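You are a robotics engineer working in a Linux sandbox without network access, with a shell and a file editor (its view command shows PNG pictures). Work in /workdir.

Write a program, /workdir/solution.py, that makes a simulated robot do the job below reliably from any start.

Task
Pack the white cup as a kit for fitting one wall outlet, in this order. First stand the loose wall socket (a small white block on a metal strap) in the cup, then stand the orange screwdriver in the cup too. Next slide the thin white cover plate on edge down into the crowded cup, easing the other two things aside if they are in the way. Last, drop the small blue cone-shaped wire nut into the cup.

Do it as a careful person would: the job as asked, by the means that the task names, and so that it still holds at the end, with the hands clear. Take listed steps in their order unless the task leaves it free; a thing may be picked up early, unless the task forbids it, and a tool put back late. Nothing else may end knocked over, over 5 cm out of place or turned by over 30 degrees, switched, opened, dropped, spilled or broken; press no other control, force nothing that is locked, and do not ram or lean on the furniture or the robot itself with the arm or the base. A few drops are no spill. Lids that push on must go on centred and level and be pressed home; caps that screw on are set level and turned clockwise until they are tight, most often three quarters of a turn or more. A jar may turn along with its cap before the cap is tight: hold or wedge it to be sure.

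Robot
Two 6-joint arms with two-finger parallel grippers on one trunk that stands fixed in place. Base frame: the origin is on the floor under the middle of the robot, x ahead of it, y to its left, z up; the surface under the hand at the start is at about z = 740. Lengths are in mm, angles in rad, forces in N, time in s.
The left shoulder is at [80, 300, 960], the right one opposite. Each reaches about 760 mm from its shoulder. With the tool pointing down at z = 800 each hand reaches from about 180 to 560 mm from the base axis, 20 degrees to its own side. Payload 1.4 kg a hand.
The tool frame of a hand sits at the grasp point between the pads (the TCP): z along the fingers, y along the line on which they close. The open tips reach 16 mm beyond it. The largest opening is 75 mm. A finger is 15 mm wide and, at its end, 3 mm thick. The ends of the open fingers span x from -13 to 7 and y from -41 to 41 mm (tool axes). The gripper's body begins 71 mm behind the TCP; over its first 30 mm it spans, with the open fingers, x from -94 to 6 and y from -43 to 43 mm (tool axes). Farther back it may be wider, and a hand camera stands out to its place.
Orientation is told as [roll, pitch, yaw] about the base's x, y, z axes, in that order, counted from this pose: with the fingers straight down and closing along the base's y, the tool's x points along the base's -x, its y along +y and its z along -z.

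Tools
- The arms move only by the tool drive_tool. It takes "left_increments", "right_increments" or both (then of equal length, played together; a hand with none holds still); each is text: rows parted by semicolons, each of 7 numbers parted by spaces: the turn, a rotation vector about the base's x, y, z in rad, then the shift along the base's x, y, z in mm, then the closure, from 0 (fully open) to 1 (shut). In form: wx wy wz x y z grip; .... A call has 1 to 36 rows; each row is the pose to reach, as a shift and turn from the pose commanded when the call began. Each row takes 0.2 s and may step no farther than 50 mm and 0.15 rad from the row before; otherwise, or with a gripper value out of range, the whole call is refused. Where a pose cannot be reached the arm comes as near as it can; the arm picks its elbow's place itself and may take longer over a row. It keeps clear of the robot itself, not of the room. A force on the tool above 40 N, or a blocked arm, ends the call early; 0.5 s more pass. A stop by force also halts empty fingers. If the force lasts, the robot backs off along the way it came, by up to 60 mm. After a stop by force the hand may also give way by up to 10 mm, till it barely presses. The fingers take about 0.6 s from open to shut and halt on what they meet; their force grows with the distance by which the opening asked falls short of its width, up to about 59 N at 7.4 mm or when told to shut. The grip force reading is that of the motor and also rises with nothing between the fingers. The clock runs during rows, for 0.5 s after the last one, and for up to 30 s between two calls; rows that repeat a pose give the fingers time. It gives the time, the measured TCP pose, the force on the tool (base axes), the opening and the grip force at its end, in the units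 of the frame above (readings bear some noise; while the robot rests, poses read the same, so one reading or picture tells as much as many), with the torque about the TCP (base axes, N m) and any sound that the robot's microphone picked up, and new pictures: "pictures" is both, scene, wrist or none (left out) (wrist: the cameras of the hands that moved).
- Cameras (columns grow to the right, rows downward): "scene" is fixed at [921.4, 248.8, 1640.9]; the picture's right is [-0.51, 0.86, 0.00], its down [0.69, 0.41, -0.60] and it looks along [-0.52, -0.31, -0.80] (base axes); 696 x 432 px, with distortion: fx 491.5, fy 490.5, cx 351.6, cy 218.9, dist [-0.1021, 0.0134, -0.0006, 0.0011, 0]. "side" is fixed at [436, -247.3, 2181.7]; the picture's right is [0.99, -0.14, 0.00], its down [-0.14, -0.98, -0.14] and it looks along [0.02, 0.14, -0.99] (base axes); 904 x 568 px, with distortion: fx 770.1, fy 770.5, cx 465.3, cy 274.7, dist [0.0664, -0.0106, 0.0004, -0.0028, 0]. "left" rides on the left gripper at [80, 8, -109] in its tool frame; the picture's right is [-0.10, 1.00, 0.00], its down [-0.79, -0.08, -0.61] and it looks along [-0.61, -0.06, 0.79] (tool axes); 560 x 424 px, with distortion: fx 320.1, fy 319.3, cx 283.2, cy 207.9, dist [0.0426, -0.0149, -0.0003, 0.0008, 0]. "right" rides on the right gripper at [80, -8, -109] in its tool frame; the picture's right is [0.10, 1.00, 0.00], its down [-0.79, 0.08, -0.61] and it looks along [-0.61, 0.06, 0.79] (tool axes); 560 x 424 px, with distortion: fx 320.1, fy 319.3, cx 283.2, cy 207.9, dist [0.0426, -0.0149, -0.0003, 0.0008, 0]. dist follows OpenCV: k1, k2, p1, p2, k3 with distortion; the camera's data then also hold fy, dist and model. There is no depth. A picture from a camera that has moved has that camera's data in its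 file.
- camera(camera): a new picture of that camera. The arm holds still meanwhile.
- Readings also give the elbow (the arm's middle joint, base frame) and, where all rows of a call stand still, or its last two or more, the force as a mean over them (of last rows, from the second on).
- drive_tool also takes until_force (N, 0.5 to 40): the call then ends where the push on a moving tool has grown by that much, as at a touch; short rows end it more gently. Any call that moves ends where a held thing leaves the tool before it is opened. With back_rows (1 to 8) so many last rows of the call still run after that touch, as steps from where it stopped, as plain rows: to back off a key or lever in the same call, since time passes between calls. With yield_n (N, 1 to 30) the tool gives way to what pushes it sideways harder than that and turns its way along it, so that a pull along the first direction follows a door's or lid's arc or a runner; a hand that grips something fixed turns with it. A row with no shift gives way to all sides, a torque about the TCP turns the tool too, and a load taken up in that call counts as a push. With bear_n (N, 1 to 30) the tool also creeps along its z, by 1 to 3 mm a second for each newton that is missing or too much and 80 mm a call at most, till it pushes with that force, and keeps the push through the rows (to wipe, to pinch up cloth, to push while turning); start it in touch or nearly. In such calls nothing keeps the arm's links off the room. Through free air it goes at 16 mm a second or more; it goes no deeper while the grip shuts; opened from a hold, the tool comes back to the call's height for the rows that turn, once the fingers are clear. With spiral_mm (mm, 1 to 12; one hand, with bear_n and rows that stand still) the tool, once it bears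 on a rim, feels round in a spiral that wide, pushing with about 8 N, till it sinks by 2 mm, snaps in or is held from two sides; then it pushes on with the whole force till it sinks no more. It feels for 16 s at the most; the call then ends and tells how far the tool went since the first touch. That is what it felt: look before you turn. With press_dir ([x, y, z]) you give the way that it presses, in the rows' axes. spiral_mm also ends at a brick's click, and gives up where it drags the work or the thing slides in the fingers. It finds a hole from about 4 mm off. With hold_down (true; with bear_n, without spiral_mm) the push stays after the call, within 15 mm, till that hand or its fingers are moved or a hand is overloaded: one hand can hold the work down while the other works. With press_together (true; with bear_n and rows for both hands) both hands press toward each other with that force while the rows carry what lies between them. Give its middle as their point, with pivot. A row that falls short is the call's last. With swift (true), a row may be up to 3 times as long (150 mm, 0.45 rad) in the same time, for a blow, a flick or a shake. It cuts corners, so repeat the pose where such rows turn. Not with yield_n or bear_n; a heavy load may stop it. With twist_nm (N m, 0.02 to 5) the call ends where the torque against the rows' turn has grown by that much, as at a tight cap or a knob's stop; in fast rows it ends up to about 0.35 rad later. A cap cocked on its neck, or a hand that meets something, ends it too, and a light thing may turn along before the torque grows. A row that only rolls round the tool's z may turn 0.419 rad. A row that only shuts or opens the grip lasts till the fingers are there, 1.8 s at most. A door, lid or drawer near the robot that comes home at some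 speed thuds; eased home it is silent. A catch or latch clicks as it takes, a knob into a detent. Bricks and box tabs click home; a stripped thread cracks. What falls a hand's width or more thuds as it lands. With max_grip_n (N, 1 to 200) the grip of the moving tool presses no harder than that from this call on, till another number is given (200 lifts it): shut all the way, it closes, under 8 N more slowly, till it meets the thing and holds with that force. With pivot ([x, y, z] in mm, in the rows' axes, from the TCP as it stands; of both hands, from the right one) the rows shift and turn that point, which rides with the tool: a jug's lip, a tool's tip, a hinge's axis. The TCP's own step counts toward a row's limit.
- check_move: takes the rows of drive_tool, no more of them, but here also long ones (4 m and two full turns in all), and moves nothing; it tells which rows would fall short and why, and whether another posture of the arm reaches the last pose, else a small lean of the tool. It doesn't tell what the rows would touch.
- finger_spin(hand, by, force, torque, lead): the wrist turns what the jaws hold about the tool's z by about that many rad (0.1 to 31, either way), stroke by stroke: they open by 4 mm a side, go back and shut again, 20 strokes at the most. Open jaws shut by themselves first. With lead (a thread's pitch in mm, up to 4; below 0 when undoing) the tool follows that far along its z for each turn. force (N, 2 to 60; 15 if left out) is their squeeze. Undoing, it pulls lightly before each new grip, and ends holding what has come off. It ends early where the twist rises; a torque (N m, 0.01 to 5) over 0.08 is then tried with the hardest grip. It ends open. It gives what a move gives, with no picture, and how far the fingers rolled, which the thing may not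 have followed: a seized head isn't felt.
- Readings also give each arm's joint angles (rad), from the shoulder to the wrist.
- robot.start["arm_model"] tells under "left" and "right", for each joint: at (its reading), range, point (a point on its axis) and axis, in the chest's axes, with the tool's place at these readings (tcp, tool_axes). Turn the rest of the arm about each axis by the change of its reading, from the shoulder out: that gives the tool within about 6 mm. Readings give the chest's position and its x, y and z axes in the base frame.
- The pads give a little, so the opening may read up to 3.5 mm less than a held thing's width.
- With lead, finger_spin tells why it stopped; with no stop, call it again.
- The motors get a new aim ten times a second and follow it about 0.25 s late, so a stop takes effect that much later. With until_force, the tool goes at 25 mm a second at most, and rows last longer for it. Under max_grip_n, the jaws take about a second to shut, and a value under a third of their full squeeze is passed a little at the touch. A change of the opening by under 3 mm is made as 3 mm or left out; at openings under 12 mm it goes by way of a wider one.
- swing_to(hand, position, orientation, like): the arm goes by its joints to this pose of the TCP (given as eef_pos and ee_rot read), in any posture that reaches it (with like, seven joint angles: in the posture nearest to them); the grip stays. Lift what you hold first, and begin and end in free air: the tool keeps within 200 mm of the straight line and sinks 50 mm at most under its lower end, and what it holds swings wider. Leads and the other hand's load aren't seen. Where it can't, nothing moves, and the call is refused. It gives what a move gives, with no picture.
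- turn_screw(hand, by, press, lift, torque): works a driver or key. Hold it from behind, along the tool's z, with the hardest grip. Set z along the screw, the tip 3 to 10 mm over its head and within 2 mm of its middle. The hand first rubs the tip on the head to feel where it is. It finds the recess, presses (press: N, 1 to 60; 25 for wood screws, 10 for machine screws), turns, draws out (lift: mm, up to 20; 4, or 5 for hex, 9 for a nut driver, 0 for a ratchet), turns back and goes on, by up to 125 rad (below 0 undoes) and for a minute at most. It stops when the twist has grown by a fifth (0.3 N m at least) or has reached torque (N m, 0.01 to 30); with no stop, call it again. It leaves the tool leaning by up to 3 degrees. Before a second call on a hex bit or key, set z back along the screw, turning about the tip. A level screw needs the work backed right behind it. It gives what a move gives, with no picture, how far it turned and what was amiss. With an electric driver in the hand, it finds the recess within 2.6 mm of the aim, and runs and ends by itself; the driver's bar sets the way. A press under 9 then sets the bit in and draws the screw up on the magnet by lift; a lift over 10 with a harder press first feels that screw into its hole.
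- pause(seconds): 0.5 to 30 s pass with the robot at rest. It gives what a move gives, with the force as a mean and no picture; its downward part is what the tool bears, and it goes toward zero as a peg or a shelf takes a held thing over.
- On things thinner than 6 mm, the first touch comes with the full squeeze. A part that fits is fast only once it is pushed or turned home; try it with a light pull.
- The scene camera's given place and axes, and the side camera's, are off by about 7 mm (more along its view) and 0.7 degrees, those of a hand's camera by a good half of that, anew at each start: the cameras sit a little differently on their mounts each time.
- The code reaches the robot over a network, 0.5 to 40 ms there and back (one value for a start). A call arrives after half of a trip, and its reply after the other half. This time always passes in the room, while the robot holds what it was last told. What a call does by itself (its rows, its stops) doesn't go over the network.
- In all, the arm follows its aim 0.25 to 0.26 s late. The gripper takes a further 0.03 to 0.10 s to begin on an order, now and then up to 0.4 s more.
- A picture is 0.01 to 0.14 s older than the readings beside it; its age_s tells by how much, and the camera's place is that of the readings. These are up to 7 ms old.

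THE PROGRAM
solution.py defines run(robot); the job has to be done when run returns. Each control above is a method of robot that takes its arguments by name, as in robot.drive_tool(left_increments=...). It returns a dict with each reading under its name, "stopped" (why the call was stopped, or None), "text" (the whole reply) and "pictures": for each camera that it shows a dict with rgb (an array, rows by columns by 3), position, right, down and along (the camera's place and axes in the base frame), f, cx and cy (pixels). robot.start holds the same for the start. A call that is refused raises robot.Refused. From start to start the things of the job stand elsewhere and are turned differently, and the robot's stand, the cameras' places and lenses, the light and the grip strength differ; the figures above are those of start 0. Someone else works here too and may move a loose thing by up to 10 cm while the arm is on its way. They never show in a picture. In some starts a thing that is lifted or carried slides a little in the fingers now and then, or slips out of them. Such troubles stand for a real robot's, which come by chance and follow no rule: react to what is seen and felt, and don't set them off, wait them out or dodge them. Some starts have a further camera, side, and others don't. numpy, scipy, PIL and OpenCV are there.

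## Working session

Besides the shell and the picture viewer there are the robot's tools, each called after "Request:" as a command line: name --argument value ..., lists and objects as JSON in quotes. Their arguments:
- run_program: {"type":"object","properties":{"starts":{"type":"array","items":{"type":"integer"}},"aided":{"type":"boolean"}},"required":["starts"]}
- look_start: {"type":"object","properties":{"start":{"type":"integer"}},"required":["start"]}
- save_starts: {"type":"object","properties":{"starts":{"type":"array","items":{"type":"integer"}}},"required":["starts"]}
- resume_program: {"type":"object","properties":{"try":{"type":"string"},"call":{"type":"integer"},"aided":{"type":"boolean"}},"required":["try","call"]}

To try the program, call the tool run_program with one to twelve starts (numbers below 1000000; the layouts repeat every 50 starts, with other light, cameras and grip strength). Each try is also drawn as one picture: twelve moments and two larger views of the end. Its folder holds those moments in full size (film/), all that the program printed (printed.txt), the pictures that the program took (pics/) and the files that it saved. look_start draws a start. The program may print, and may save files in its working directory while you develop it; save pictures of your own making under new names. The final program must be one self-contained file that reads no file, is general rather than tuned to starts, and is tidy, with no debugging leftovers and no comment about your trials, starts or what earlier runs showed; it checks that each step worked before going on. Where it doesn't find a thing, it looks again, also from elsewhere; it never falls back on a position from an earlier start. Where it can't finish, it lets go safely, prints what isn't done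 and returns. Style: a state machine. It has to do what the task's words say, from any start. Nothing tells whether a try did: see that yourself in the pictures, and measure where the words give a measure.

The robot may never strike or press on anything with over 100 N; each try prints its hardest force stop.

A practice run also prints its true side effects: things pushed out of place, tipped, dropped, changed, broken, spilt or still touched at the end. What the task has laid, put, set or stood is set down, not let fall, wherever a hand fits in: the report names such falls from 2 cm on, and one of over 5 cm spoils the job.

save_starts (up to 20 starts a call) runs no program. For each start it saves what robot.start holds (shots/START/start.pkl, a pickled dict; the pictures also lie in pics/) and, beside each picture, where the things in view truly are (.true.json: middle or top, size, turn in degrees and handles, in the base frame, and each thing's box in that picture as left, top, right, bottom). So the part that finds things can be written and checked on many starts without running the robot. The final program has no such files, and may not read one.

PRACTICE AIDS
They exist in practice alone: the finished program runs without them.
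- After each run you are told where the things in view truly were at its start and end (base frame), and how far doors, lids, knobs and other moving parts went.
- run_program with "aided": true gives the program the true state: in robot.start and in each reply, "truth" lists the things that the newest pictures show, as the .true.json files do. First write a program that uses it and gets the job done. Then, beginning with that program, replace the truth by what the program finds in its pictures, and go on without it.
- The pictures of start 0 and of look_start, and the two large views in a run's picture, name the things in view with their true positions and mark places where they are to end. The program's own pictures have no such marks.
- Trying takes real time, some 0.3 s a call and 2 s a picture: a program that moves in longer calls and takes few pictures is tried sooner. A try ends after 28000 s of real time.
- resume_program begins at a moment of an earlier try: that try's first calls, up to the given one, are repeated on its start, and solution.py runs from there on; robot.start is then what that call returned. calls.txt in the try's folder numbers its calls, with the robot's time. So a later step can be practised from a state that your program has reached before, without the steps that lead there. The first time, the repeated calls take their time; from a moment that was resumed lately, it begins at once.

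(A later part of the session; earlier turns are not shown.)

```bash
cd /workdir && python3 dev/seq.py 048_start4046 178 192 nut 2>&1 | tail -40; cat runs/048_start4046/printed.txt | tail -30
```

```text
178 0.0s cam cup [ 544 -120  744] | nut [-117   43    8] y-128 t0
179 307.6s driL cup [ 544 -120  744] op 39 tcp [-124   34   32] f [-3  2  2] | nut [-117   43    8] y-128 t0
180 308.7s driL cup [ 544 -120  744] op 39 tcp [-124   34   22] f [0 1 2] | nut [-117   43    8] y-128 t0
181 311.8s driL cup [ 544 -120  744] op 15 tcp [-124   34   21] f [0 0 2] | nut [-116   47    9] y-141 t0
182 313.3s driL cup [ 544 -120  744] op 15 tcp [-126   33   78] f [ 1  0 -2] | nut [-117   46   65] y-141 t0
183 317.2s driL cup [ 544 -120  744] op 0 tcp [-52   5 177] f [0 0 0] | nut [17 22 12] y-78 t0
184 318.7s driL cup [ 544 -120  744] op 12 tcp [-52   5 177] f [0 1 1] | nut [17 22 12] y-78 t0
185 323.3s driL cup [ 544 -120  744] op 12 tcp [-505  196  263] f [2 0 2] | nut [17 22 12] y-78 t0
186 324.0s swi cup [ 544 -120  744] | nut [17 22 12] y-78 t0
187 328.6s driL cup [ 544 -120  744] op 75 tcp [-65  11 174] f [-7  5 -1] | nut [17 22 12] y-78 t0
188 0.0s cam cup [ 544 -120  744] | nut [17 22 12] y-78 t0
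189 333.7s driL cup [ 544 -120  744] op 75 tcp [-504  194  265] f [1 1 2] | nut [17 22 12] y-78 t0
190 0.0s cam cup [ 544 -120  744] | nut [17 22 12] y-78 t0
191 0.0s cam cup [ 544 -120  744] | nut [17 22 12] y-78 t0
192 338.8s driL cup [ 544 -120  744] op 75 tcp [-93  -8 104] f [-7  7  0] | nut [17 22 12] y-78 t0
   STOP 128 stopped in row 5 (left hand): the held thing left the tool; the commanded pose is now the measured one
Setback: the plate slipped out of the left hand
   STOP 183 stopped in row 15 (left hand): the held thing left the tool; the commanded pose is now the measured one
Setback: the nut slipped out of the left hand
Setback: the nut was not found
Setback: the nut was not found
Setback: the nut was not found
Setback: the nut was not found
Not in the cup: nut
```

```bash
cd /workdir && wc -l dev/src/*.py && cat dev/src/07_job.py
```

```text
  211 dev/src/01_geometry.py
  225 dev/src/02_shapes.py
  434 dev/src/03_vision.py
   99 dev/src/04_bench.py
  187 dev/src/05_hand.py
  304 dev/src/06_plan.py
  670 dev/src/07_job.py
 2130 total


# ----------------------------------------------------------------------------------------- job

ORDER = ('socket', 'screwdriver', 'plate', 'nut')
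PATIENCE = 18           # how many setbacks the job may have
MAX_STEPS = 300

# Places of a thing's foot in the cup's axes, with y toward the side that the screwdriver's handle
# is to lean to, and the least and most lean toward x that a thing has on its way in.
HOVER = {'socket': (3, 0, 128), 'screwdriver': (-18, 0, 128), 'plate': (-24, 0, 128),
         'nut': (-12, -14, 145)}
LEANS = {'socket': (1, 4), 'screwdriver': (-1, 9), 'plate': (-4, 2)}
HANDLE_BEARING = 72 * DEG


class Job:
    """The state machine. Each state is a method that returns the next state."""

    def __init__(self, robot):
        self.robot, self.bench = robot, Bench()
        self.hands = {side: Hand(robot, side, self.bench) for side in SIDES}
        self.left, self.right = self.hands['left'], self.hands['right']
        self.todo = list(ORDER)
        self.setbacks = 0
        self.hints = {}             # where the fixed cameras last showed each thing, best first
        self.near_edge = BENCH[1, 0]    # the table reaches at least this far toward the robot
        self.facing = 0.0           # the heading of the cup's x
        self.side = 1               # 1 if the cup's y is to the left, -1 if to the right
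        self.packed = {}            # how the things stand in the cup, in its axes
        self.cup_is_fresh = False   # whether it was found anew since the load was taken
        self.pick = self.spot = None
        self.misses = 0             # how often in a row the fingers have closed amiss
        self.lost_at = np.zeros(3)  # where a hand on its way to a grasp last saw nothing

    def run(self):
        state = self.begin
        for _ in range(MAX_STEPS):
            try:
                state = state()
            except (Trouble, self.robot.Refused) as trouble:
                print('Setback:', trouble)
                self.setbacks += getattr(trouble, 'weight', 1)
                state = self.recover if self.setbacks <= PATIENCE else None
            if not state:
                break
        self.finish()

    @property
    def name(self):
        return self.todo[0]

    # --- getting about

    def blocks(self, but=None):
        """The obstacles, leaving one thing out."""
        blocks = [CHEST] + [thing_block(self.bench.forms[name], self.bench.pose(name))
                            for name in self.bench.known if name != but]
        for name, pose in self.bench.clutter.items():
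            blocks += [Block(pose, *part[:3], TABLE + part[3]) for part in CLUTTER[name].bulk]
        if 'screwdriver' in self.packed:
            neck, butt = self.cup_frame() @ self.packed['screwdriver'] @ [[-5, 0, 0], [-102, 0, 0]]
            blocks.append(Block(Pose((neck + butt) / 2, about_z(bearing(butt - neck))),
                                norm((butt - neck)[:2]) / 2, 0, 18, butt[2] + 8))
        return blocks

    def travel(self, hand, goal, blocks=()):
        hand.trail = []
        hand.follow(route(hand, goal, self.blocks() + list(blocks)))

    def rest(self, hand, blocks=()):
        if norm(hand.pose.p - resting_pose(hand.side).p) > 25:
            self.travel(hand, resting_pose(hand.side), blocks)

    def alone(self, hand):
        """Clear the other arm out of a hand's way."""
        self.rest(self.right if hand is self.left else self.left)
        return hand

    # --- finding things

    def sightings(self, view, name, window=BENCH, expected=None):
        """What a picture shows of a thing, best first. After a setback it may have fallen over."""
        forms = FORMS[name] if self.setbacks and name == self.name else FORMS[name][:1]
        believed = self.bench.forms[name]
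        found = [seen for form in forms
                 for seen in find(view, form, window, expected if form == believed else None)]
        return sorted(found, key=lambda seen: -seen.score - 0.05 * (seen.form == believed))

    def survey(self):
        """Look at the whole bench with the fixed cameras."""
        held = [hand.load.name for hand in self.hands.values() if hand.load]
        sightings = {name: [] for name in ['cup'] + self.todo if name not in held}
        for hand in self.hands.values():
            self.rest(hand)
        for camera in sorted(set(self.robot.start['pictures']) - set(SIDES)):
            picture = self.robot.camera(camera=camera)['pictures'][camera]
            view = View(picture, camera_pose(picture))
            for name, found in sightings.items():
                for seen in self.sightings(view, name):
                    seen.pose.p = view.on_level(view.project(seen.pose.p), SHAPES[seen.form].height)
                    found.append(seen)
            for name in set(CLUTTER) - set(self.bench.clutter):
                self.note_clutter(view, name)
        for name, found in sightings.items():
            hints = self.hints[name] = []
            for seen in sorted(found, key=lambda seen: -seen.score):
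                if (seen.score > SHAPES[seen.form].proof - 0.08
                        and all(norm(seen.pose.p - other.pose.p) > 60 for other in hints)):
                    hints.append(seen)
            if hints and (name not in self.bench.known
                          or norm(hints[0].pose.p - self.bench.pose(name).p) > 45):
                self.believe(name, hints[0])

    def believe(self, name, hint):
        self.bench.put(name, hint.pose, form=hint.form)

    def note_clutter(self, view, name):
        seen = find_clutter(view, name)
        if seen:
            self.bench.clutter[name] = seen.pose

    def sight(self, hand, name, radius, hidden=lambda view: view):
        """Find a thing in a hand's last picture, within a radius of where it is thought to be."""
        view, expected = hidden(hand.view()), self.bench.pose(name)
        if name != 'cup' and self.name != ORDER[0]:
            view.blind(self.cup_frame() @ MOUTH)
        window = np.array([expected.p[:2] - radius, expected.p[:2] + radius])
        for seen in self.sightings(view, name, window, expected)[:2]:
            from_tool = hand.pose.inverse() @ seen.pose
            proof = SHAPES[seen.form].proof - 0.1 * (norm(seen.pose.p - expected.p) < 15)
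            if seen.score > proof and self.bench.observe(name, seen, hand.side, hand.read):
                if name != 'cup':
                    self.near_edge = min(self.near_edge,
                                         footprint(seen.form, self.bench.pose(name))[:, 0].min())
                return hand.pose @ from_tool
        return None

    def look(self, hand, name, radius=140):
        """Take a picture and find a thing in it, and also whatever else it shows well."""
        hand.shoot()
        seen = self.sight(hand, name, radius)
        if seen:
            view = hand.view()
            for other in sorted(self.bench.known - {name}):
                if view.shows(self.extent(other)).mean() > 0.85:
                    self.sight(hand, other, 40)
            for other in CLUTTER:
                self.note_clutter(view, other)
        return seen is not None

    def extent(self, name, border=0):
        """Points that a picture should show of a thing."""
        length, width, _ = SHAPES[name].half + border
        points = lattice((-length, 0, length), (-width, 0, width), (0,))
        if name == 'cup':
            points = np.vstack([CUP_RIM[40::4, :3], lattice((-30, 30), (-30, 30), (-60,))])
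        return self.bench.pose(name) @ points

    def visit(self, hand, name):
        """Look for a thing where it is thought to be, from up to two places."""
        slopes = (30, 40, 50, 60) if name == 'cup' else (40, 50, 60, 72, 85)
        tried = []
        for pose in viewpoints(hand, self.extent(name, 35), self.blocks(), 225, slopes):
            if all(norm(pose.p - other.p) > 70 for other in tried):
                self.travel(hand, pose)
                if self.look(hand, name):
                    return True
                tried.append(pose)
            if len(tried) == 2:
                break
        return False

    def looker(self, name):
        far_right = self.bench.pose(name).p[1] < (0 if name == 'screwdriver' else -130)
        return self.alone(self.right if far_right and name != 'cup' else self.left)

    def sweep(self, name):
        """Search the bench with the hands' cameras, part by part."""
        for x, y in ((440, 100), (440, 380), (600, 240), (440, -200), (560, -50)):
            hand = self.alone(self.left if y > 0 else self.right)
            part = lattice((-100, 0, 100), (-130, 0, 130), (0,)) + [x, y, TABLE]
            for pose in itertools.islice(viewpoints(hand, part, self.blocks(), 330, (45, 60)), 1):
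                self.travel(hand, pose)
                hand.shoot()
                for seen in self.sightings(hand.view(), name)[:1]:
                    if seen.score > SHAPES[seen.form].proof - 0.08:
                        yield seen

    def seek(self, name):
        """Get a close sighting: where the thing was, where the fixed cameras hint, or anywhere."""
        if name in self.bench.known and self.visit(self.looker(name), name):
            return
        self.survey()
        for hint in itertools.chain(self.hints[name][:3], self.sweep(name)):
            self.believe(name, hint)
            if self.visit(self.looker(name), name):
                return
        self.bench.known.discard(name)
        raise Missing(f'the {name} was not found')

    def left_arm(self):
        """The room that the left arm takes up."""
        tool = self.left.pose.p
        return Block(Pose((tool + shoulder('left')) / 2, about_z(outward('left', tool))),
                     norm((tool - shoulder('left'))[:2]) / 2, 0, 70, 1400)

    def take_post(self):
        """Bring the right hand's camera to where it sees the cup and what is over it, sidelong."""
        frame, arm = self.cup_frame(), self.left_arm()
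        points = frame @ np.vstack([lattice((-40, 40), (-40, 40), (0, 106)),
                                    lattice((-15,), (-30, 30), (150, 190, 235))])
        self.right.closure = 0.0
        for pose in viewpoints(self.right, points, self.blocks() + [arm], 260, (15, 25),
                               self.facing + np.array([60, 65, 55, 50, 70, 45, 40, 80]) * DEG):
            self.travel(self.right, pose, [arm])
            return

    def cup_view(self, hand, cup):
        """A hand's last picture in the cup's axes, given where that picture shows the cup."""
        tool = self.cup_frame().inverse() @ (hand.pose - (cup.p - self.bench.pose('cup').p))
        return hand.shade(View(hand.picture, tool @ hand.mount), tool)

    def watch(self):
        """With the right hand's camera, find the cup, and how the left hand's load stands to it."""
        left, right, load = self.left, self.right, self.left.load
        right.shoot()
        cup = self.sight(right, 'cup', 130, lambda view: left.shade(view, left.pose))
        if cup and load and load.name != 'nut':
            tool = self.cup_frame().inverse() @ left.pose
            view = left.shade(self.cup_view(right, cup), tool, load=False)
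            seen = find_held(view, load.name, tool, load.pose)
            self.trace('watch', left, seen, tool)
            if seen.score > 0.22:
                load.pose = tool.inverse() @ seen.pose
        return cup is not None

    def trace(self, *args):
        pass

    # --- states: fetching

    def begin(self):
        self.survey()
        for name in self.bench.known - {'cup'}:
            self.near_edge = min(self.near_edge,
                                 footprint(name, self.bench.pose(name))[:, 0].min() + 20)
        return self.find_cup

    def find_cup(self):
        """Find the cup with the left hand, and let the right hand's camera learn where that is."""
        self.seek('cup')
        if self.name == ORDER[0]:
            self.facing = outward('left', self.bench.pose('cup').p)
            self.side = max((1, -1), key=self.room_for_handle)
        self.take_post()
        self.watch()
        return self.inspect if self.name in self.packed else self.locate

    def follow_cup(self):
        """Find the cup again without the left hand's camera, which its load blinds."""
        before = self.bench.pose('cup').p
        self.survey()
        for hint in self.hints['cup'][:2]:
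            unmoved = norm(hint.pose.p - before) < 30
            self.bench.put('cup', Pose(before) if unmoved else hint.pose, 4.0 if unmoved else 20.0)
            self.take_post()
            if self.watch() or unmoved:
                self.cup_is_fresh = True
                return self.carry
        self.bench.put('cup', Pose(before))
        raise Missing('the cup was not found')

    def room_for_handle(self, side):
        """How far the screwdriver's handle would be from the things that are picked up after it."""
        handle = self.cup_frame() @ (80 * heading(side * HANDLE_BEARING))
        return min([150] + [norm(self.bench.pose(name).p - handle)
                            for name in self.bench.known & {'plate', 'nut'}])

    def packing_grip(self):
        """The grip for the next thing, with the slants at which the arm can put it in the cup."""
        name, frame = self.name, self.cup_frame()

        def reach(grasp):
            return min(inverse('left', frame @ stood(name, UP * z, (lean, 0)) @ grasp)[1]
                       for z in (0, 150) for lean in LEANS[name]) / MIN_MARGIN

        if name == 'nut':
            return PACKING_GRIPS[self.bench.forms[name]]
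        return PACKING_GRIPS[name].narrowed(reach)

    def locate(self):
        self.cup_is_fresh = False
        self.seek(self.name)
        return self.choose

    def choose(self):
        """Take the thing for packing if the left hand can; else hand it over or shift it first."""
        name, form = self.name, self.bench.forms[self.name]
        grip, pose, blocks = self.packing_grip(), self.bench.pose(name), self.blocks(but=name)
        options = []
        if grip.form == form:
            options += [(pick.worth + 0.4, pick, None)
                        for pick in picks(['left'], grip, pose, blocks)[:1]]
        if name == 'screwdriver':
            options += [(pick.worth + 0.3, pick, None)
                        for pick in picks(['right'], SHIFTING_GRIPS[form], pose, blocks)[:1]]
        if not any(worth > 0.95 for worth, _, _ in options):
            options.append(plan_shift(SHIFTING_GRIPS[form], grip, pose, blocks, self.near_edge))
        if grip.form == form and not any(worth > 0.3 for worth, _, _ in options):
            options.append(plan_shift(PACKING_GRIPS[form], grip, pose, blocks, self.near_edge))
        worth, self.pick, self.spot = max(options, key=lambda option: option[0])
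< truncated lines 321-357 >
        """
        hand.settle(self.thing() @ self.pick.grasp + UP * height, 2.0, step=10)
        if self.pick.grip.roll:
            return self.thing()
        hand.shoot()
        seen = self.sighted(self.sight(hand, self.name, 20))
        if not self.as_planned(25, 20 * DEG):
            raise Trouble(f'the {self.name} has moved')
        thing = self.thing()
        if not seen or self.name == 'nut':
            return thing
        twists = [thing.twist_to(pose) for pose in ways_round(self.pick.grip.form, seen)]
        nearest = min(twists, key=lambda twist: norm(twist[3:]))
        return thing.twisted(nearest * [1, 1, 0.6, 0.4, 0.4, 1])

    def span_plate(self, hand, tool):
        """Get the fingers down beside the plate: one slides up to its edge, then the other sinks.

        If the first one sticks on the table, it is tried a little higher.
        """
        finger = max((1, -1), key=lambda finger: straddle_ease(
            hand.side, tool, finger, self.pick.grip, self.blocks(but='plate')))
        across = finger * tool.R[:, 1]
        for height in (0, 2, 4):
            hand.settle(straddle(tool, finger, 6, 10), 2.0, step=5)
            hand.move(straddle(tool, finger, 6, height), step=3)
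            for out in (-5, -8, -11):
                hand.move(straddle(tool, finger, out, height - 0.5), step=3)
                self.trace('at grasp', hand, straddle(tool, finger, 0, 0))
                if (hand.pose.p - straddle(tool, finger, -0.5, 0).p) @ across < 0:
                    hand.move(*(tool + across * out + UP * up for up in (1, -4)), step=3)
                    return
        hand.move(tool + LIFT)
        raise Trouble('the fingers did not get round the plate')

    def grasp(self):
        hand, name, grip = self.hands[self.pick.side], self.name, self.pick.grip
        thing = self.line_up(hand, 20 if name == 'plate' else 32)
        tool = thing @ self.pick.grasp - UP * (0, 1.5, 3, -1.5)[self.misses % 4]
        self.bench.loosen(name, 15.0)
        if name == 'plate':
            self.span_plate(hand, tool)
        else:
            hand.settle(tool + UP * 10, 1.2, step=8)
            hand.move(tool, step=4)
        self.trace('at grasp', hand, tool)
        hand.grip(grip.force)
        self.trace('gripped', hand)
        self.misses = 0 if grip.holds(hand) else self.misses + 1
        if self.misses:
            hand.open(grip.opening)
            hand.move(tool + LIFT)
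            raise Trouble(f'the fingers did not close on the {name} as they should')
        held = hand.pose.inverse() @ thing
        held.p[1] = 0
        hand.load = Load(name, held, hand.opening)
        self.bench.known.discard(name)
        hand.move(tool + UP * 25, tool + LIFT)
        if self.spot:
            return self.shift
        return self.carry if hand is self.left else self.hand_over

    def put_down(self, hand, spot, opening):
        name, tool = hand.load.name, spot @ hand.load.pose.inverse()
        self.travel(hand, tool + LIFT)
        hand.settle(tool + UP * 14, 2.0)
        hand.move(tool - UP * 3, step=4)
        hand.relax()
        self.trace('shifted', hand, tool)
        hand.open(opening)
        self.bench.put(name, spot, 8.0)
        clear = tool @ Pose([0, 0, -26])
        hand.move(clear, clear + UP * 36)

    def shift(self):
        """Put the thing down again, where and as the left hand can take it for packing."""
        self.put_down(self.hands[self.pick.side], self.spot, self.pick.grip.opening)
        return self.locate if self.pick.grip.roll else self.choose

    def hand_over(self):
        """Pass the screwdriver from the right hand to the left, which takes it from behind."""
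        left, right, grip = self.left, self.right, self.packing_grip()
        grasp = Pose(R=about_x(math.pi)) @ Pose([-62, 0, -4], grip.grasps[0].R)
        thing = meeting(right.load, grasp)
        self.travel(right, thing @ right.load.pose.inverse())
        thing = right.pose @ right.load.pose
        left.closure = 0.0
        self.travel(left, thing @ grasp @ Pose([30, 0, -70]),
                    [Block(Pose(thing.p - [0, 100, 0]), 110, 100, 15, 1200)])
        for stand_off, aside in (([30, 0, -70], 16), ([8, 0, -36], 6)):
            left.settle(thing @ grasp @ Pose(stand_off), 3.0)
            left.shoot()
            guess = left.pose.inverse() @ thing
            seen = find_in_fingers(left.own_view(), 'screwdriver', guess, aside)
            self.trace('meet', left, seen, left.pose.inverse() @ thing)
            if seen.score > 0.3:
                thing = left.pose @ seen.pose
        left.settle(thing @ grasp, 1.5, step=8)
        left.grip(grip.force)
        self.trace('gripped', left)
        if not grip.holds(left):
            left.open()
            left.move(left.pose @ BACK)
            raise Trouble('the left hand missed the screwdriver')
        left.load = Load('screwdriver', grasp.inverse() @ Pose(R=about_x(math.pi)), left.opening)
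        right.open(60)
        right.move(right.pose @ BACK)
        self.rest(right, [Block(Pose(thing.p + [0, 100, 0]), 110, 100, 15, 1200)])
        return self.carry

    # --- states: packing

    def cup_frame(self):
        return Pose([*self.bench.pose('cup').p[:2], FLOOR], about_z(self.facing))

    def standing(self, foot, lean=(0, 0)):
        """The left tool's pose that stands its load on a place in the cup, leaning by degrees."""
        load, frame = self.left.load, self.cup_frame()
        foot = np.array(foot) * [1, self.side, 1]

        def tool(extra):
            if load.name == 'nut':
                axes = tool_axes(self.facing, (62 - extra) * DEG)
                return Pose(frame @ foot - axes @ load.pose.p, axes)
            return (frame @ stood(load.name, foot, (lean[0] + extra, lean[1] * self.side))
                    @ load.pose.inverse())

        return max((tool(extra) for extra in sorted(range(-10, 11), key=abs)),
                   key=lambda pose: min(self.left.margin(pose), 0.02))

    def carry(self):
        """Bring the load over the cup, coming from the side that is free."""
        hand, place = self.alone(self.left), np.array(HOVER[self.name])
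        self.travel(hand, self.standing(place + [-30, 0, 22]))
        hand.settle(self.standing(place + [0, 0, 6]), 3.0, step=10)
        return self.align

    def align(self):
        """Check from the side that the load is over the cup, and put that right."""
        cup = self.bench.pose('cup').p
        self.bench.loosen('cup', 4.0)
        self.take_post()
        if not self.watch() and not self.cup_is_fresh:
            return self.follow_cup
        if norm(self.bench.pose('cup').p - cup) > 15:
            return self.carry
        self.rest(self.right, [self.left_arm()])
        self.left.settle(self.standing(HOVER[self.name]), 1.2)
        self.trace('hover', self.left)
        return {'socket': self.stand_socket, 'screwdriver': self.stand_screwdriver,
                'plate': self.slide_plate, 'nut': self.drop_nut}[self.name]

    def foot(self):
        """Where in the cup the foot of the left hand's load is."""
        load = self.left.load
        place = self.cup_frame().inverse() @ (self.left.pose @ load.pose @ FOOT[load.name])
        return place * [1, self.side, 1]

    def lower(self, *stages, step=4, slack=12):
        """Move the load through stages (foot, lean), and tell whether it came down so far.

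        If it stays just a little too high, the joints may have stuck, and it is led on once more.
        """
        poses, limit = [self.standing(*stage) for stage in stages], max(stages[-1][0][2], 0) + slack
        self.left.move(*poses, step=step)
        if -2 < self.foot()[2] - limit < 7:
            self.left.lead(poses[-1])
        self.trace('h%d' % stages[-1][0][2], self.left)
        return self.foot()[2] < limit

    def let_go(self, opening, *way_out):
        """Open the left hand, and leave by shifts given as (back along the fingers, up)."""
        hand, load = self.left, self.left.load
        self.trace('down', hand)
        hand.loosen_grip()
        self.packed[load.name] = self.cup_frame().inverse() @ hand.pose @ load.pose
        hand.open(opening)
        pose = hand.pose
        hand.move(*(pose @ Pose([0, 0, -back]) + UP * up for back, up in way_out), step=10)
        return self.inspect

    def stand_socket(self):
        """Stand the socket nearly upright against the far wall, for its foot slides if it leans."""
        slant = math.degrees(math.acos(self.left.load.pose.R[2, 0]))
        lean = min(max(3, slant - 68), 8)
        wall = 17 - 1.5 * lean
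        self.left.move(self.standing((3, -1, 80), (1, 0)), step=10)
        self.left.settle(self.standing((wall - 4, -2, 16), (lean, 0)), 1.5, step=10)
        self.trace('h16', self.left)
        if not self.lower(*(((wall + 2, -2, z), (lean, 0)) for z in (9, -3)), step=3):
            raise Blocked('the socket did not reach the floor of the cup')
        return self.let_go(30, (10, 22), (60, 50))

    def stand_screwdriver(self):
        """Stand the screwdriver across the cup, before the socket, with its neck on the rim."""
        way = heading(HANDLE_BEARING)
        self.left.move(self.standing((-14, 0, 50)), step=12)
        self.left.settle(self.standing(-24 * way + UP * 14, 24 * way), 2.0, step=8)
        self.trace('h14', self.left)
        if not self.lower((-29 * way + UP * 7, 27 * way), (-30 * way - UP * 1, 27.5 * way), step=3):
            raise Blocked('the screwdriver did not reach the floor of the cup')
        self.left.relax()
        return self.let_go(FULL_OPENING, (40, 0), (80, 10))

    def slide_plate(self):
        """Put the plate in corner first, and slide it down till the fingers are on the rim."""
        self.left.settle(self.standing((-22, 3, 119), (0, -10)), 1.2)
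        self.left.settle(self.standing((-9, 3, 119), (0, -10)), 1.2, step=5)
        self.trace('h119', self.left)
        for stages in ((((-9, 3, 103), (0, -10)),),
                       (((-9, -3, 103), (0, -10)), ((-9, -3, 93), (0, -9)), ((-9, 0, 75), (0, 0))),
                       (((-8, 0, 48), (-1, 0)),), (((-6, 0, 25), (-2, 0)),)):
            if not self.lower(*stages, slack=8):
                return self.ease_aside
        if not self.lower(((-4, 0, 14), (-2, 0)), ((-4, 0, 3), (-2, 0)), step=3, slack=13):
            return self.ease_aside
        self.left.relax()
        return self.let_go(FULL_OPENING, (20, 4), (70, 25))

    def ease_aside(self):
        """Ease what stops the plate toward the far wall, and draw the plate out to try again."""
        foot = self.foot() * [1, 0, 1]
        shifts = [0, 0, 4], [8, 0, 8], [0, 0, 12]
        self.left.move(*(self.standing(foot + shift) for shift in shifts), step=3)
        raise Blocked('something was in the way of the plate')

    def drop_nut(self):
        """Drop the nut before the plate, or behind it if the plate leans on the near rim."""
        top = self.packed['plate'] @ [-57, 0, 0]
        place = (-25, -4, 123) if top[0] > -11 else (2, -21, 123)
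        self.left.settle(self.standing(place), 1.5, step=8)
        return self.let_go(34, (15, 15), (70, 30))

    def inspect(self):
        """Make sure that the cup still stands, and that the thing is in it and not beside it."""
        hand, name = self.left, self.name
        hand.closure = 0.0
        self.bench.loosen('cup', 10.0)
        if not self.visit(self.alone(hand), 'cup'):
            self.seek('cup')
        view = self.cup_view(hand, self.sight(hand, 'cup', 20) or self.bench.pose('cup'))
        seen = find_in_cup(view, name) if name != 'nut' else None
        self.trace('inspect', hand, seen)
        if seen and seen.score > 0.3:
            self.packed[name] = seen.pose
        elif self.lies_by_cup(name) or name not in self.packed:
            self.packed.pop(name, None)
            return self.locate
        self.bench.known.discard(name)
        self.todo.pop(0)
        return self.locate if self.todo else None

    def lies_by_cup(self, name):
        self.survey()
        for hint in self.hints[name][:2]:
            if norm((hint.pose.p - self.cup_frame().p)[:2]) < 250:
                self.believe(name, hint)
                if self.visit(self.looker(name), name):
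                    return True
        return False

    # --- states: setbacks

    def free(self, hand):
        """Take a hand out from among the things: with a load the way it came, else backward."""
        if hand.closure == 1 and not hand.load:
            hand.open(min(FULL_OPENING, hand.opening + 12))
        backward = [hand.pose @ Pose([0, 0, -back]) + UP * back / 4 for back in (30, 60, 90)]
        way = []
        for pose in [hand.pose] + (hand.trail[::-1] if hand.load else backward):
            way.append(pose)
            if hand_gap(self.blocks(), pose, hand.opening, hand.load) > 12:
                break
        if way[1:]:
            hand.move(*way[1:], step=8)

    def fold(self, hand):
        """Bring an arm to rest, and put its aim right if that has gone astray."""
        for step in (self.free, self.rest):
            with contextlib.suppress(Unreachable):
                step(hand)
        if hand.astray:
            hand.swing(resting_pose(hand.side))

    def recover(self):
        """Get the hands clear, and take the step up again from what they hold."""
        left, right = self.left, self.right
        lost_at_cup = (self.name in self.bench.known and 'cup' in self.bench.known and norm(
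            (self.bench.pose(self.name).p - self.cup_frame().p)[:2]) < 60)
        if left.load and right.load:
            right.open()
        if norm(left.pose.p - right.pose.p) < 130:
            empty = right if left.load else left
            empty.open()
            empty.move(empty.pose @ BACK)
        self.fold(right)
        self.fold(left)
        if left.load or right.load:
            self.bench.loosen('cup', 10.0)
            return self.shift if self.spot else self.carry if left.load else self.hand_over
        if 'cup' not in self.bench.known:
            return self.find_cup
        return self.inspect if lost_at_cup or self.name in self.packed else self.locate

    def finish(self):
        """Put down what is still held, fold the arms away, and tell what is not done."""
        for hand in self.hands.values():
            try:
                if self.todo:
                    self.fold(hand)
                spot = hand.load and plan_put_down(hand, self.blocks(), self.near_edge)
                if spot:
                    self.put_down(hand, spot, min(FULL_OPENING, hand.load.width + 24))
                self.rest(hand)
            except (Trouble, self.robot.Refused) as trouble:
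                print('Setback:', trouble)
        print('Not in the cup: ' + ', '.join(self.todo) if self.todo else 'The cup is packed.')


def run(robot):
    Job(robot).run()
```

```bash
cd /workdir && cat runs/048_start4040/printed.txt | head -40; sed -n 318,360p dev/src/07_job.py; cat dev/src/05_hand.py
```

```text
Setback: the socket is not seen where it was
   STOP 34 stopped in row 13 (left hand): the arm was blocked; the commanded pose is now the measured one
Setback: the left arm was stopped: stopped in row 13 (left hand): the arm was blocked; the commanded pose is now the measured one
Setback: the nut has moved
The cup is packed.
    def thing(self):
        """The thing's pose as last seen, turned the way round that the pick has it."""
        return min(ways_round(self.pick.grip.form, self.bench.pose(self.name)),
                   key=lambda pose: norm(self.pick.thing.twist_to(pose)[3:]))

    def as_planned(self, shift, angle):
        """Whether the thing, as last seen, lies within so much of how the pick has it."""
        moved = self.pick.thing.twist_to(self.thing())
        return (self.bench.forms[self.name] == self.pick.grip.form
                and norm(moved[:3]) < shift and norm(moved[3:]) < angle)

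    def sighted(self, seen):
        """Have a thing sought that is not seen, unless a search has just found it in this place."""
        if not seen:
            before, self.lost_at = self.lost_at, self.bench.pose(self.name).p
            if norm(self.lost_at - before) > 12:
                raise Trouble(f'the {self.name} is not seen where it was')
        return seen

    def approach(self):
        """Bring the open fingers over the thing, making sure that it is still there."""
        hand = self.alone(self.hands[self.pick.side])
        hand.closure = 1 - self.pick.grip.opening / FULL_OPENING
        self.travel(hand, self.thing() @ self.pick.grasp + LIFT)
        if not self.pick.grip.roll:
            self.sighted(self.look(hand, self.name))
        return self.grasp if self.as_planned(12, 8 * DEG) else self.choose

    def line_up(self, hand, height):
        """Hover over the grasp, and give the thing's pose as the hand's camera sees it from there.

        The dark back of a fallen socket is lost in the hand's shadow, so its last sighting stands.
        """
        hand.settle(self.thing() @ self.pick.grasp + UP * height, 2.0, step=10)
        if self.pick.grip.roll:
            return self.thing()
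        hand.shoot()
        seen = self.sighted(self.sight(hand, self.name, 20))
        if not self.as_planned(25, 20 * DEG):
            raise Trouble(f'the {self.name} has moved')
        thing = self.thing()
        if not seen or self.name == 'nut':
            return thing


# --------------------------------------------------------------------------------------- hands

FULL_OPENING = 75.0
FRICTION = np.array([0.14, 0.64, 0.28, 0.18, 0.13, 0.15]) * DEG    # how far a joint trails its aim
AIM_RANGE = (JOINT_RANGE[:, 0] + [0.01, 0.01, FOREARM_BEND + 0.06, 0.01, 0.01, 0.01],
             JOINT_RANGE[:, 1] - 0.01)
MAX_SAG = np.array([0.4, 0.8, 0.8, 2.2, 0.6, 0.8]) * DEG


class Load:
    """A thing in a hand, with its pose in the tool's axes and its width between the fingers."""

    def __init__(self, name, pose, width=0.0):
        self.name, self.pose, self.width = name, pose, width

    def corners(self):
        length, width, top = SHAPES[self.name].half
        if self.name == 'screwdriver':
            slices = [(-102, 14, 14), (-50, 17, 17), (5, 13, 13), (55, 3, 3), (102, 3, 3)]
        else:
            slices = [(x * length, width, top / 2) for x in (-1, 0, 1)]
        return self.pose @ np.vstack([lattice((x,), (-y, y), (-z, z)) for x, y, z in slices])


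class Hand:
    """One arm. Its methods take and give true poses, by way of the errors found so far."""

    def __init__(self, robot, side, bench):
        self.robot, self.side, self.bench = robot, side, bench
        self.take_readings(robot.start)
        self.aim = self.read            # the pose last commanded, as the readings would give it
        self.astray = False             # whether that is only a guess, after a call was cut short
        self.way = np.zeros(6)          # which way each joint last turned
        self.sag = np.zeros(6)          # how far each joint gives under the load
        self.closure = 0.0
        self.load = None
        self.trail = []                 # where its straight moves began, since it last travelled
        self.picture = robot.start['pictures'][side]
        self.given_mount = self.read.inverse() @ camera_pose(self.picture)
        self.mount, self.mount_errors = self.given_mount, []
        self.refine_mount(self.picture)

    def take_readings(self, reply):
        roll, pitch, yaw = reply[self.side + '_ee_rot']
        self.read = Pose(reply[self.side + '_eef_pos'],
                         about_z(yaw) @ about_y(pitch) @ about_x(roll) @ FINGERS_DOWN)
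        self.opening = reply[self.side + '_opening']

    @property
    def pose(self):
        return self.bench.true_pose(self.side, self.read)

    @property
    def joints(self):
        return inverse(self.side, self.read)[0]

    def margin(self, pose):
        return self.bench.joints_for(self.side, pose)[1]

    # --- seeing

    def refine_mount(self, picture):
        """Find how the camera truly sits from where it sees the open fingers."""
        view, fingers = View(picture, self.mount), finger_outline(self.opening)
        guess = Pose()
        if len(self.mount_errors) < 3:
            guess = slide(view, lambda eye: fingers, [guess], 11, 10)
        seen = fit(view, lambda eye: fingers, guess, (6, 6, 6, 0.2, 0.2, 0.2))
        if seen.score > 0.65:
            self.mount_errors.append(self.given_mount.twist_to(seen.pose.inverse() @ self.mount))
            self.mount = self.given_mount.twisted(np.median(self.mount_errors, axis=0))

    def shade(self, camera, tool, load=True):
        """Leave out of a picture what the gripper and its load hide."""
        for hull in gripper_hulls(self.opening):
            camera.blind(tool @ hull)
        if load and self.load:
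            camera.blind(tool @ self.load.corners())
        return camera

    def shoot(self):
        self.picture = self.robot.camera(camera=self.side)['pictures'][self.side]
        self.read = camera_pose(self.picture) @ self.given_mount.inverse()
        if self.opening > 50 and not self.load and len(self.mount_errors) < 7:
            self.refine_mount(self.picture)

    def view(self):
        """The last picture, placed in the room."""
        return self.shade(View(self.picture, self.pose @ self.mount), self.pose)

    def own_view(self):
        """The last picture, placed in the tool's axes."""
        return self.shade(View(self.picture, self.mount, FAINT_NEAR), Pose(), load=False)

    # --- moving

    def drive(self, aims, **options):
        """Command these aims, in as many rows as they need."""
        rows = [self.aim]
        for aim in aims:
            rows += line(rows[-1], aim, 45.0, 0.14)
        for first in range(1, len(rows), 36):
            twists = [self.aim.twist_to(row) for row in rows[first:first + 36]]
            text = '; '.join(' '.join('%.4f' % v for v in (*t[3:], *t[:3], self.closure))
                             for t in twists)
            reply = self.robot.drive_tool(**{self.side + '_increments': text}, **options)
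            self.take_readings(reply)
            fell_short = 'out of reach' in reply['text']
            self.aim = self.aim.twisted(twists[-1])
            if fell_short or reply['stopped']:
                self.aim, self.astray = self.read, True
            if self.load and (self.opening < self.load.width / 2
                              or 'left the tool' in (reply['stopped'] or '')):
                load, self.load = self.load, None
                self.bench.put(load.name, self.pose @ load.pose, 60.0)
                raise Trouble(f'the {load.name} slipped out of the {self.side} hand')
            if reply['stopped']:
                raise Trouble(f'the {self.side} arm was stopped: {reply["stopped"]}')
            if fell_short:
                raise Unreachable(f'the {self.side} arm fell short of a pose')

    def swing(self, pose):
        """Go by the joints to a pose in free air, whatever was commanded before."""
        joints = self.bench.joints_for(self.side, pose)[0]
        aim = forward(self.side, joints)[0]
        axes = aim.R @ FINGERS_DOWN
        angles = [math.atan2(axes[2, 1], axes[2, 2]), -math.asin(axes[2, 0]), bearing(axes[:, 0])]
        reply = self.robot.swing_to(hand=self.side, position=aim.p.tolist(), orientation=angles,
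                                    like=np.insert(joints, 2, 0).tolist())
        self.take_readings(reply)
        self.aim, self.astray = (self.read, True) if reply['stopped'] else (aim, False)

    def follow(self, poses):
        """Pass through poses, a row each, aiming past each by the joints' friction."""
        at, aims = self.joints, []
        for pose in poses:
            goal = self.bench.joints_for(self.side, pose)[0]
            turning = np.abs(goal - at) > 0.06 * DEG
            self.way = np.where(turning, np.sign(goal - at), self.way)
            at = np.where(turning, goal, at)
            aim = np.clip(goal + self.sag + self.way * FRICTION, *AIM_RANGE)
            aims.append(forward(self.side, aim)[0])
        self.drive(aims)

    def move(self, *poses, step=15.0):
        """Go through poses in straight lines."""
        path = [self.pose]
        self.trail.append(self.pose)
        for pose in poses:
            path += line(path[-1], pose, step, step / 200)
        self.follow(path[1:])

    def settle(self, pose, tolerance=1.0, step=15.0):
        """Go to a pose in free air, and lead the aim until the soft joints have come to it."""
        self.move(pose, step=step)
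        for _ in range(4):
            miss = self.pose.twist_to(pose)
            if max(norm(miss[:3]), 80 * norm(miss[3:])) <= tolerance:
                return
            self.lead(pose)

    def lead(self, pose):
        """Aim farther by what the joints have fallen short of a pose."""
        error = self.bench.joints_for(self.side, pose)[0] - self.joints
        self.sag += error * np.where(error * self.way > 0, 0.9, 0.4)
        self.sag = np.clip(self.sag, -MAX_SAG, MAX_SAG)
        self.follow([pose])

    def relax(self):
        """Stop pressing on whatever the hand has met."""
        self.way = np.zeros(6)
        self.drive([forward(self.side, self.joints + self.sag)[0]])

    def grip(self, force):
        self.closure = 1.0
        self.drive([self.aim] * 6, max_grip_n=force)

    def loosen_grip(self):
        """Take the squeeze off, so that the load is let go without a jolt."""
        self.drive([self.aim] * 2, max_grip_n=2)

    def open(self, opening=FULL_OPENING):
        self.load, self.closure = None, 1 - opening / FULL_OPENING
        self.drive([self.aim] * 4)
        self.sag = np.zeros(6)
```

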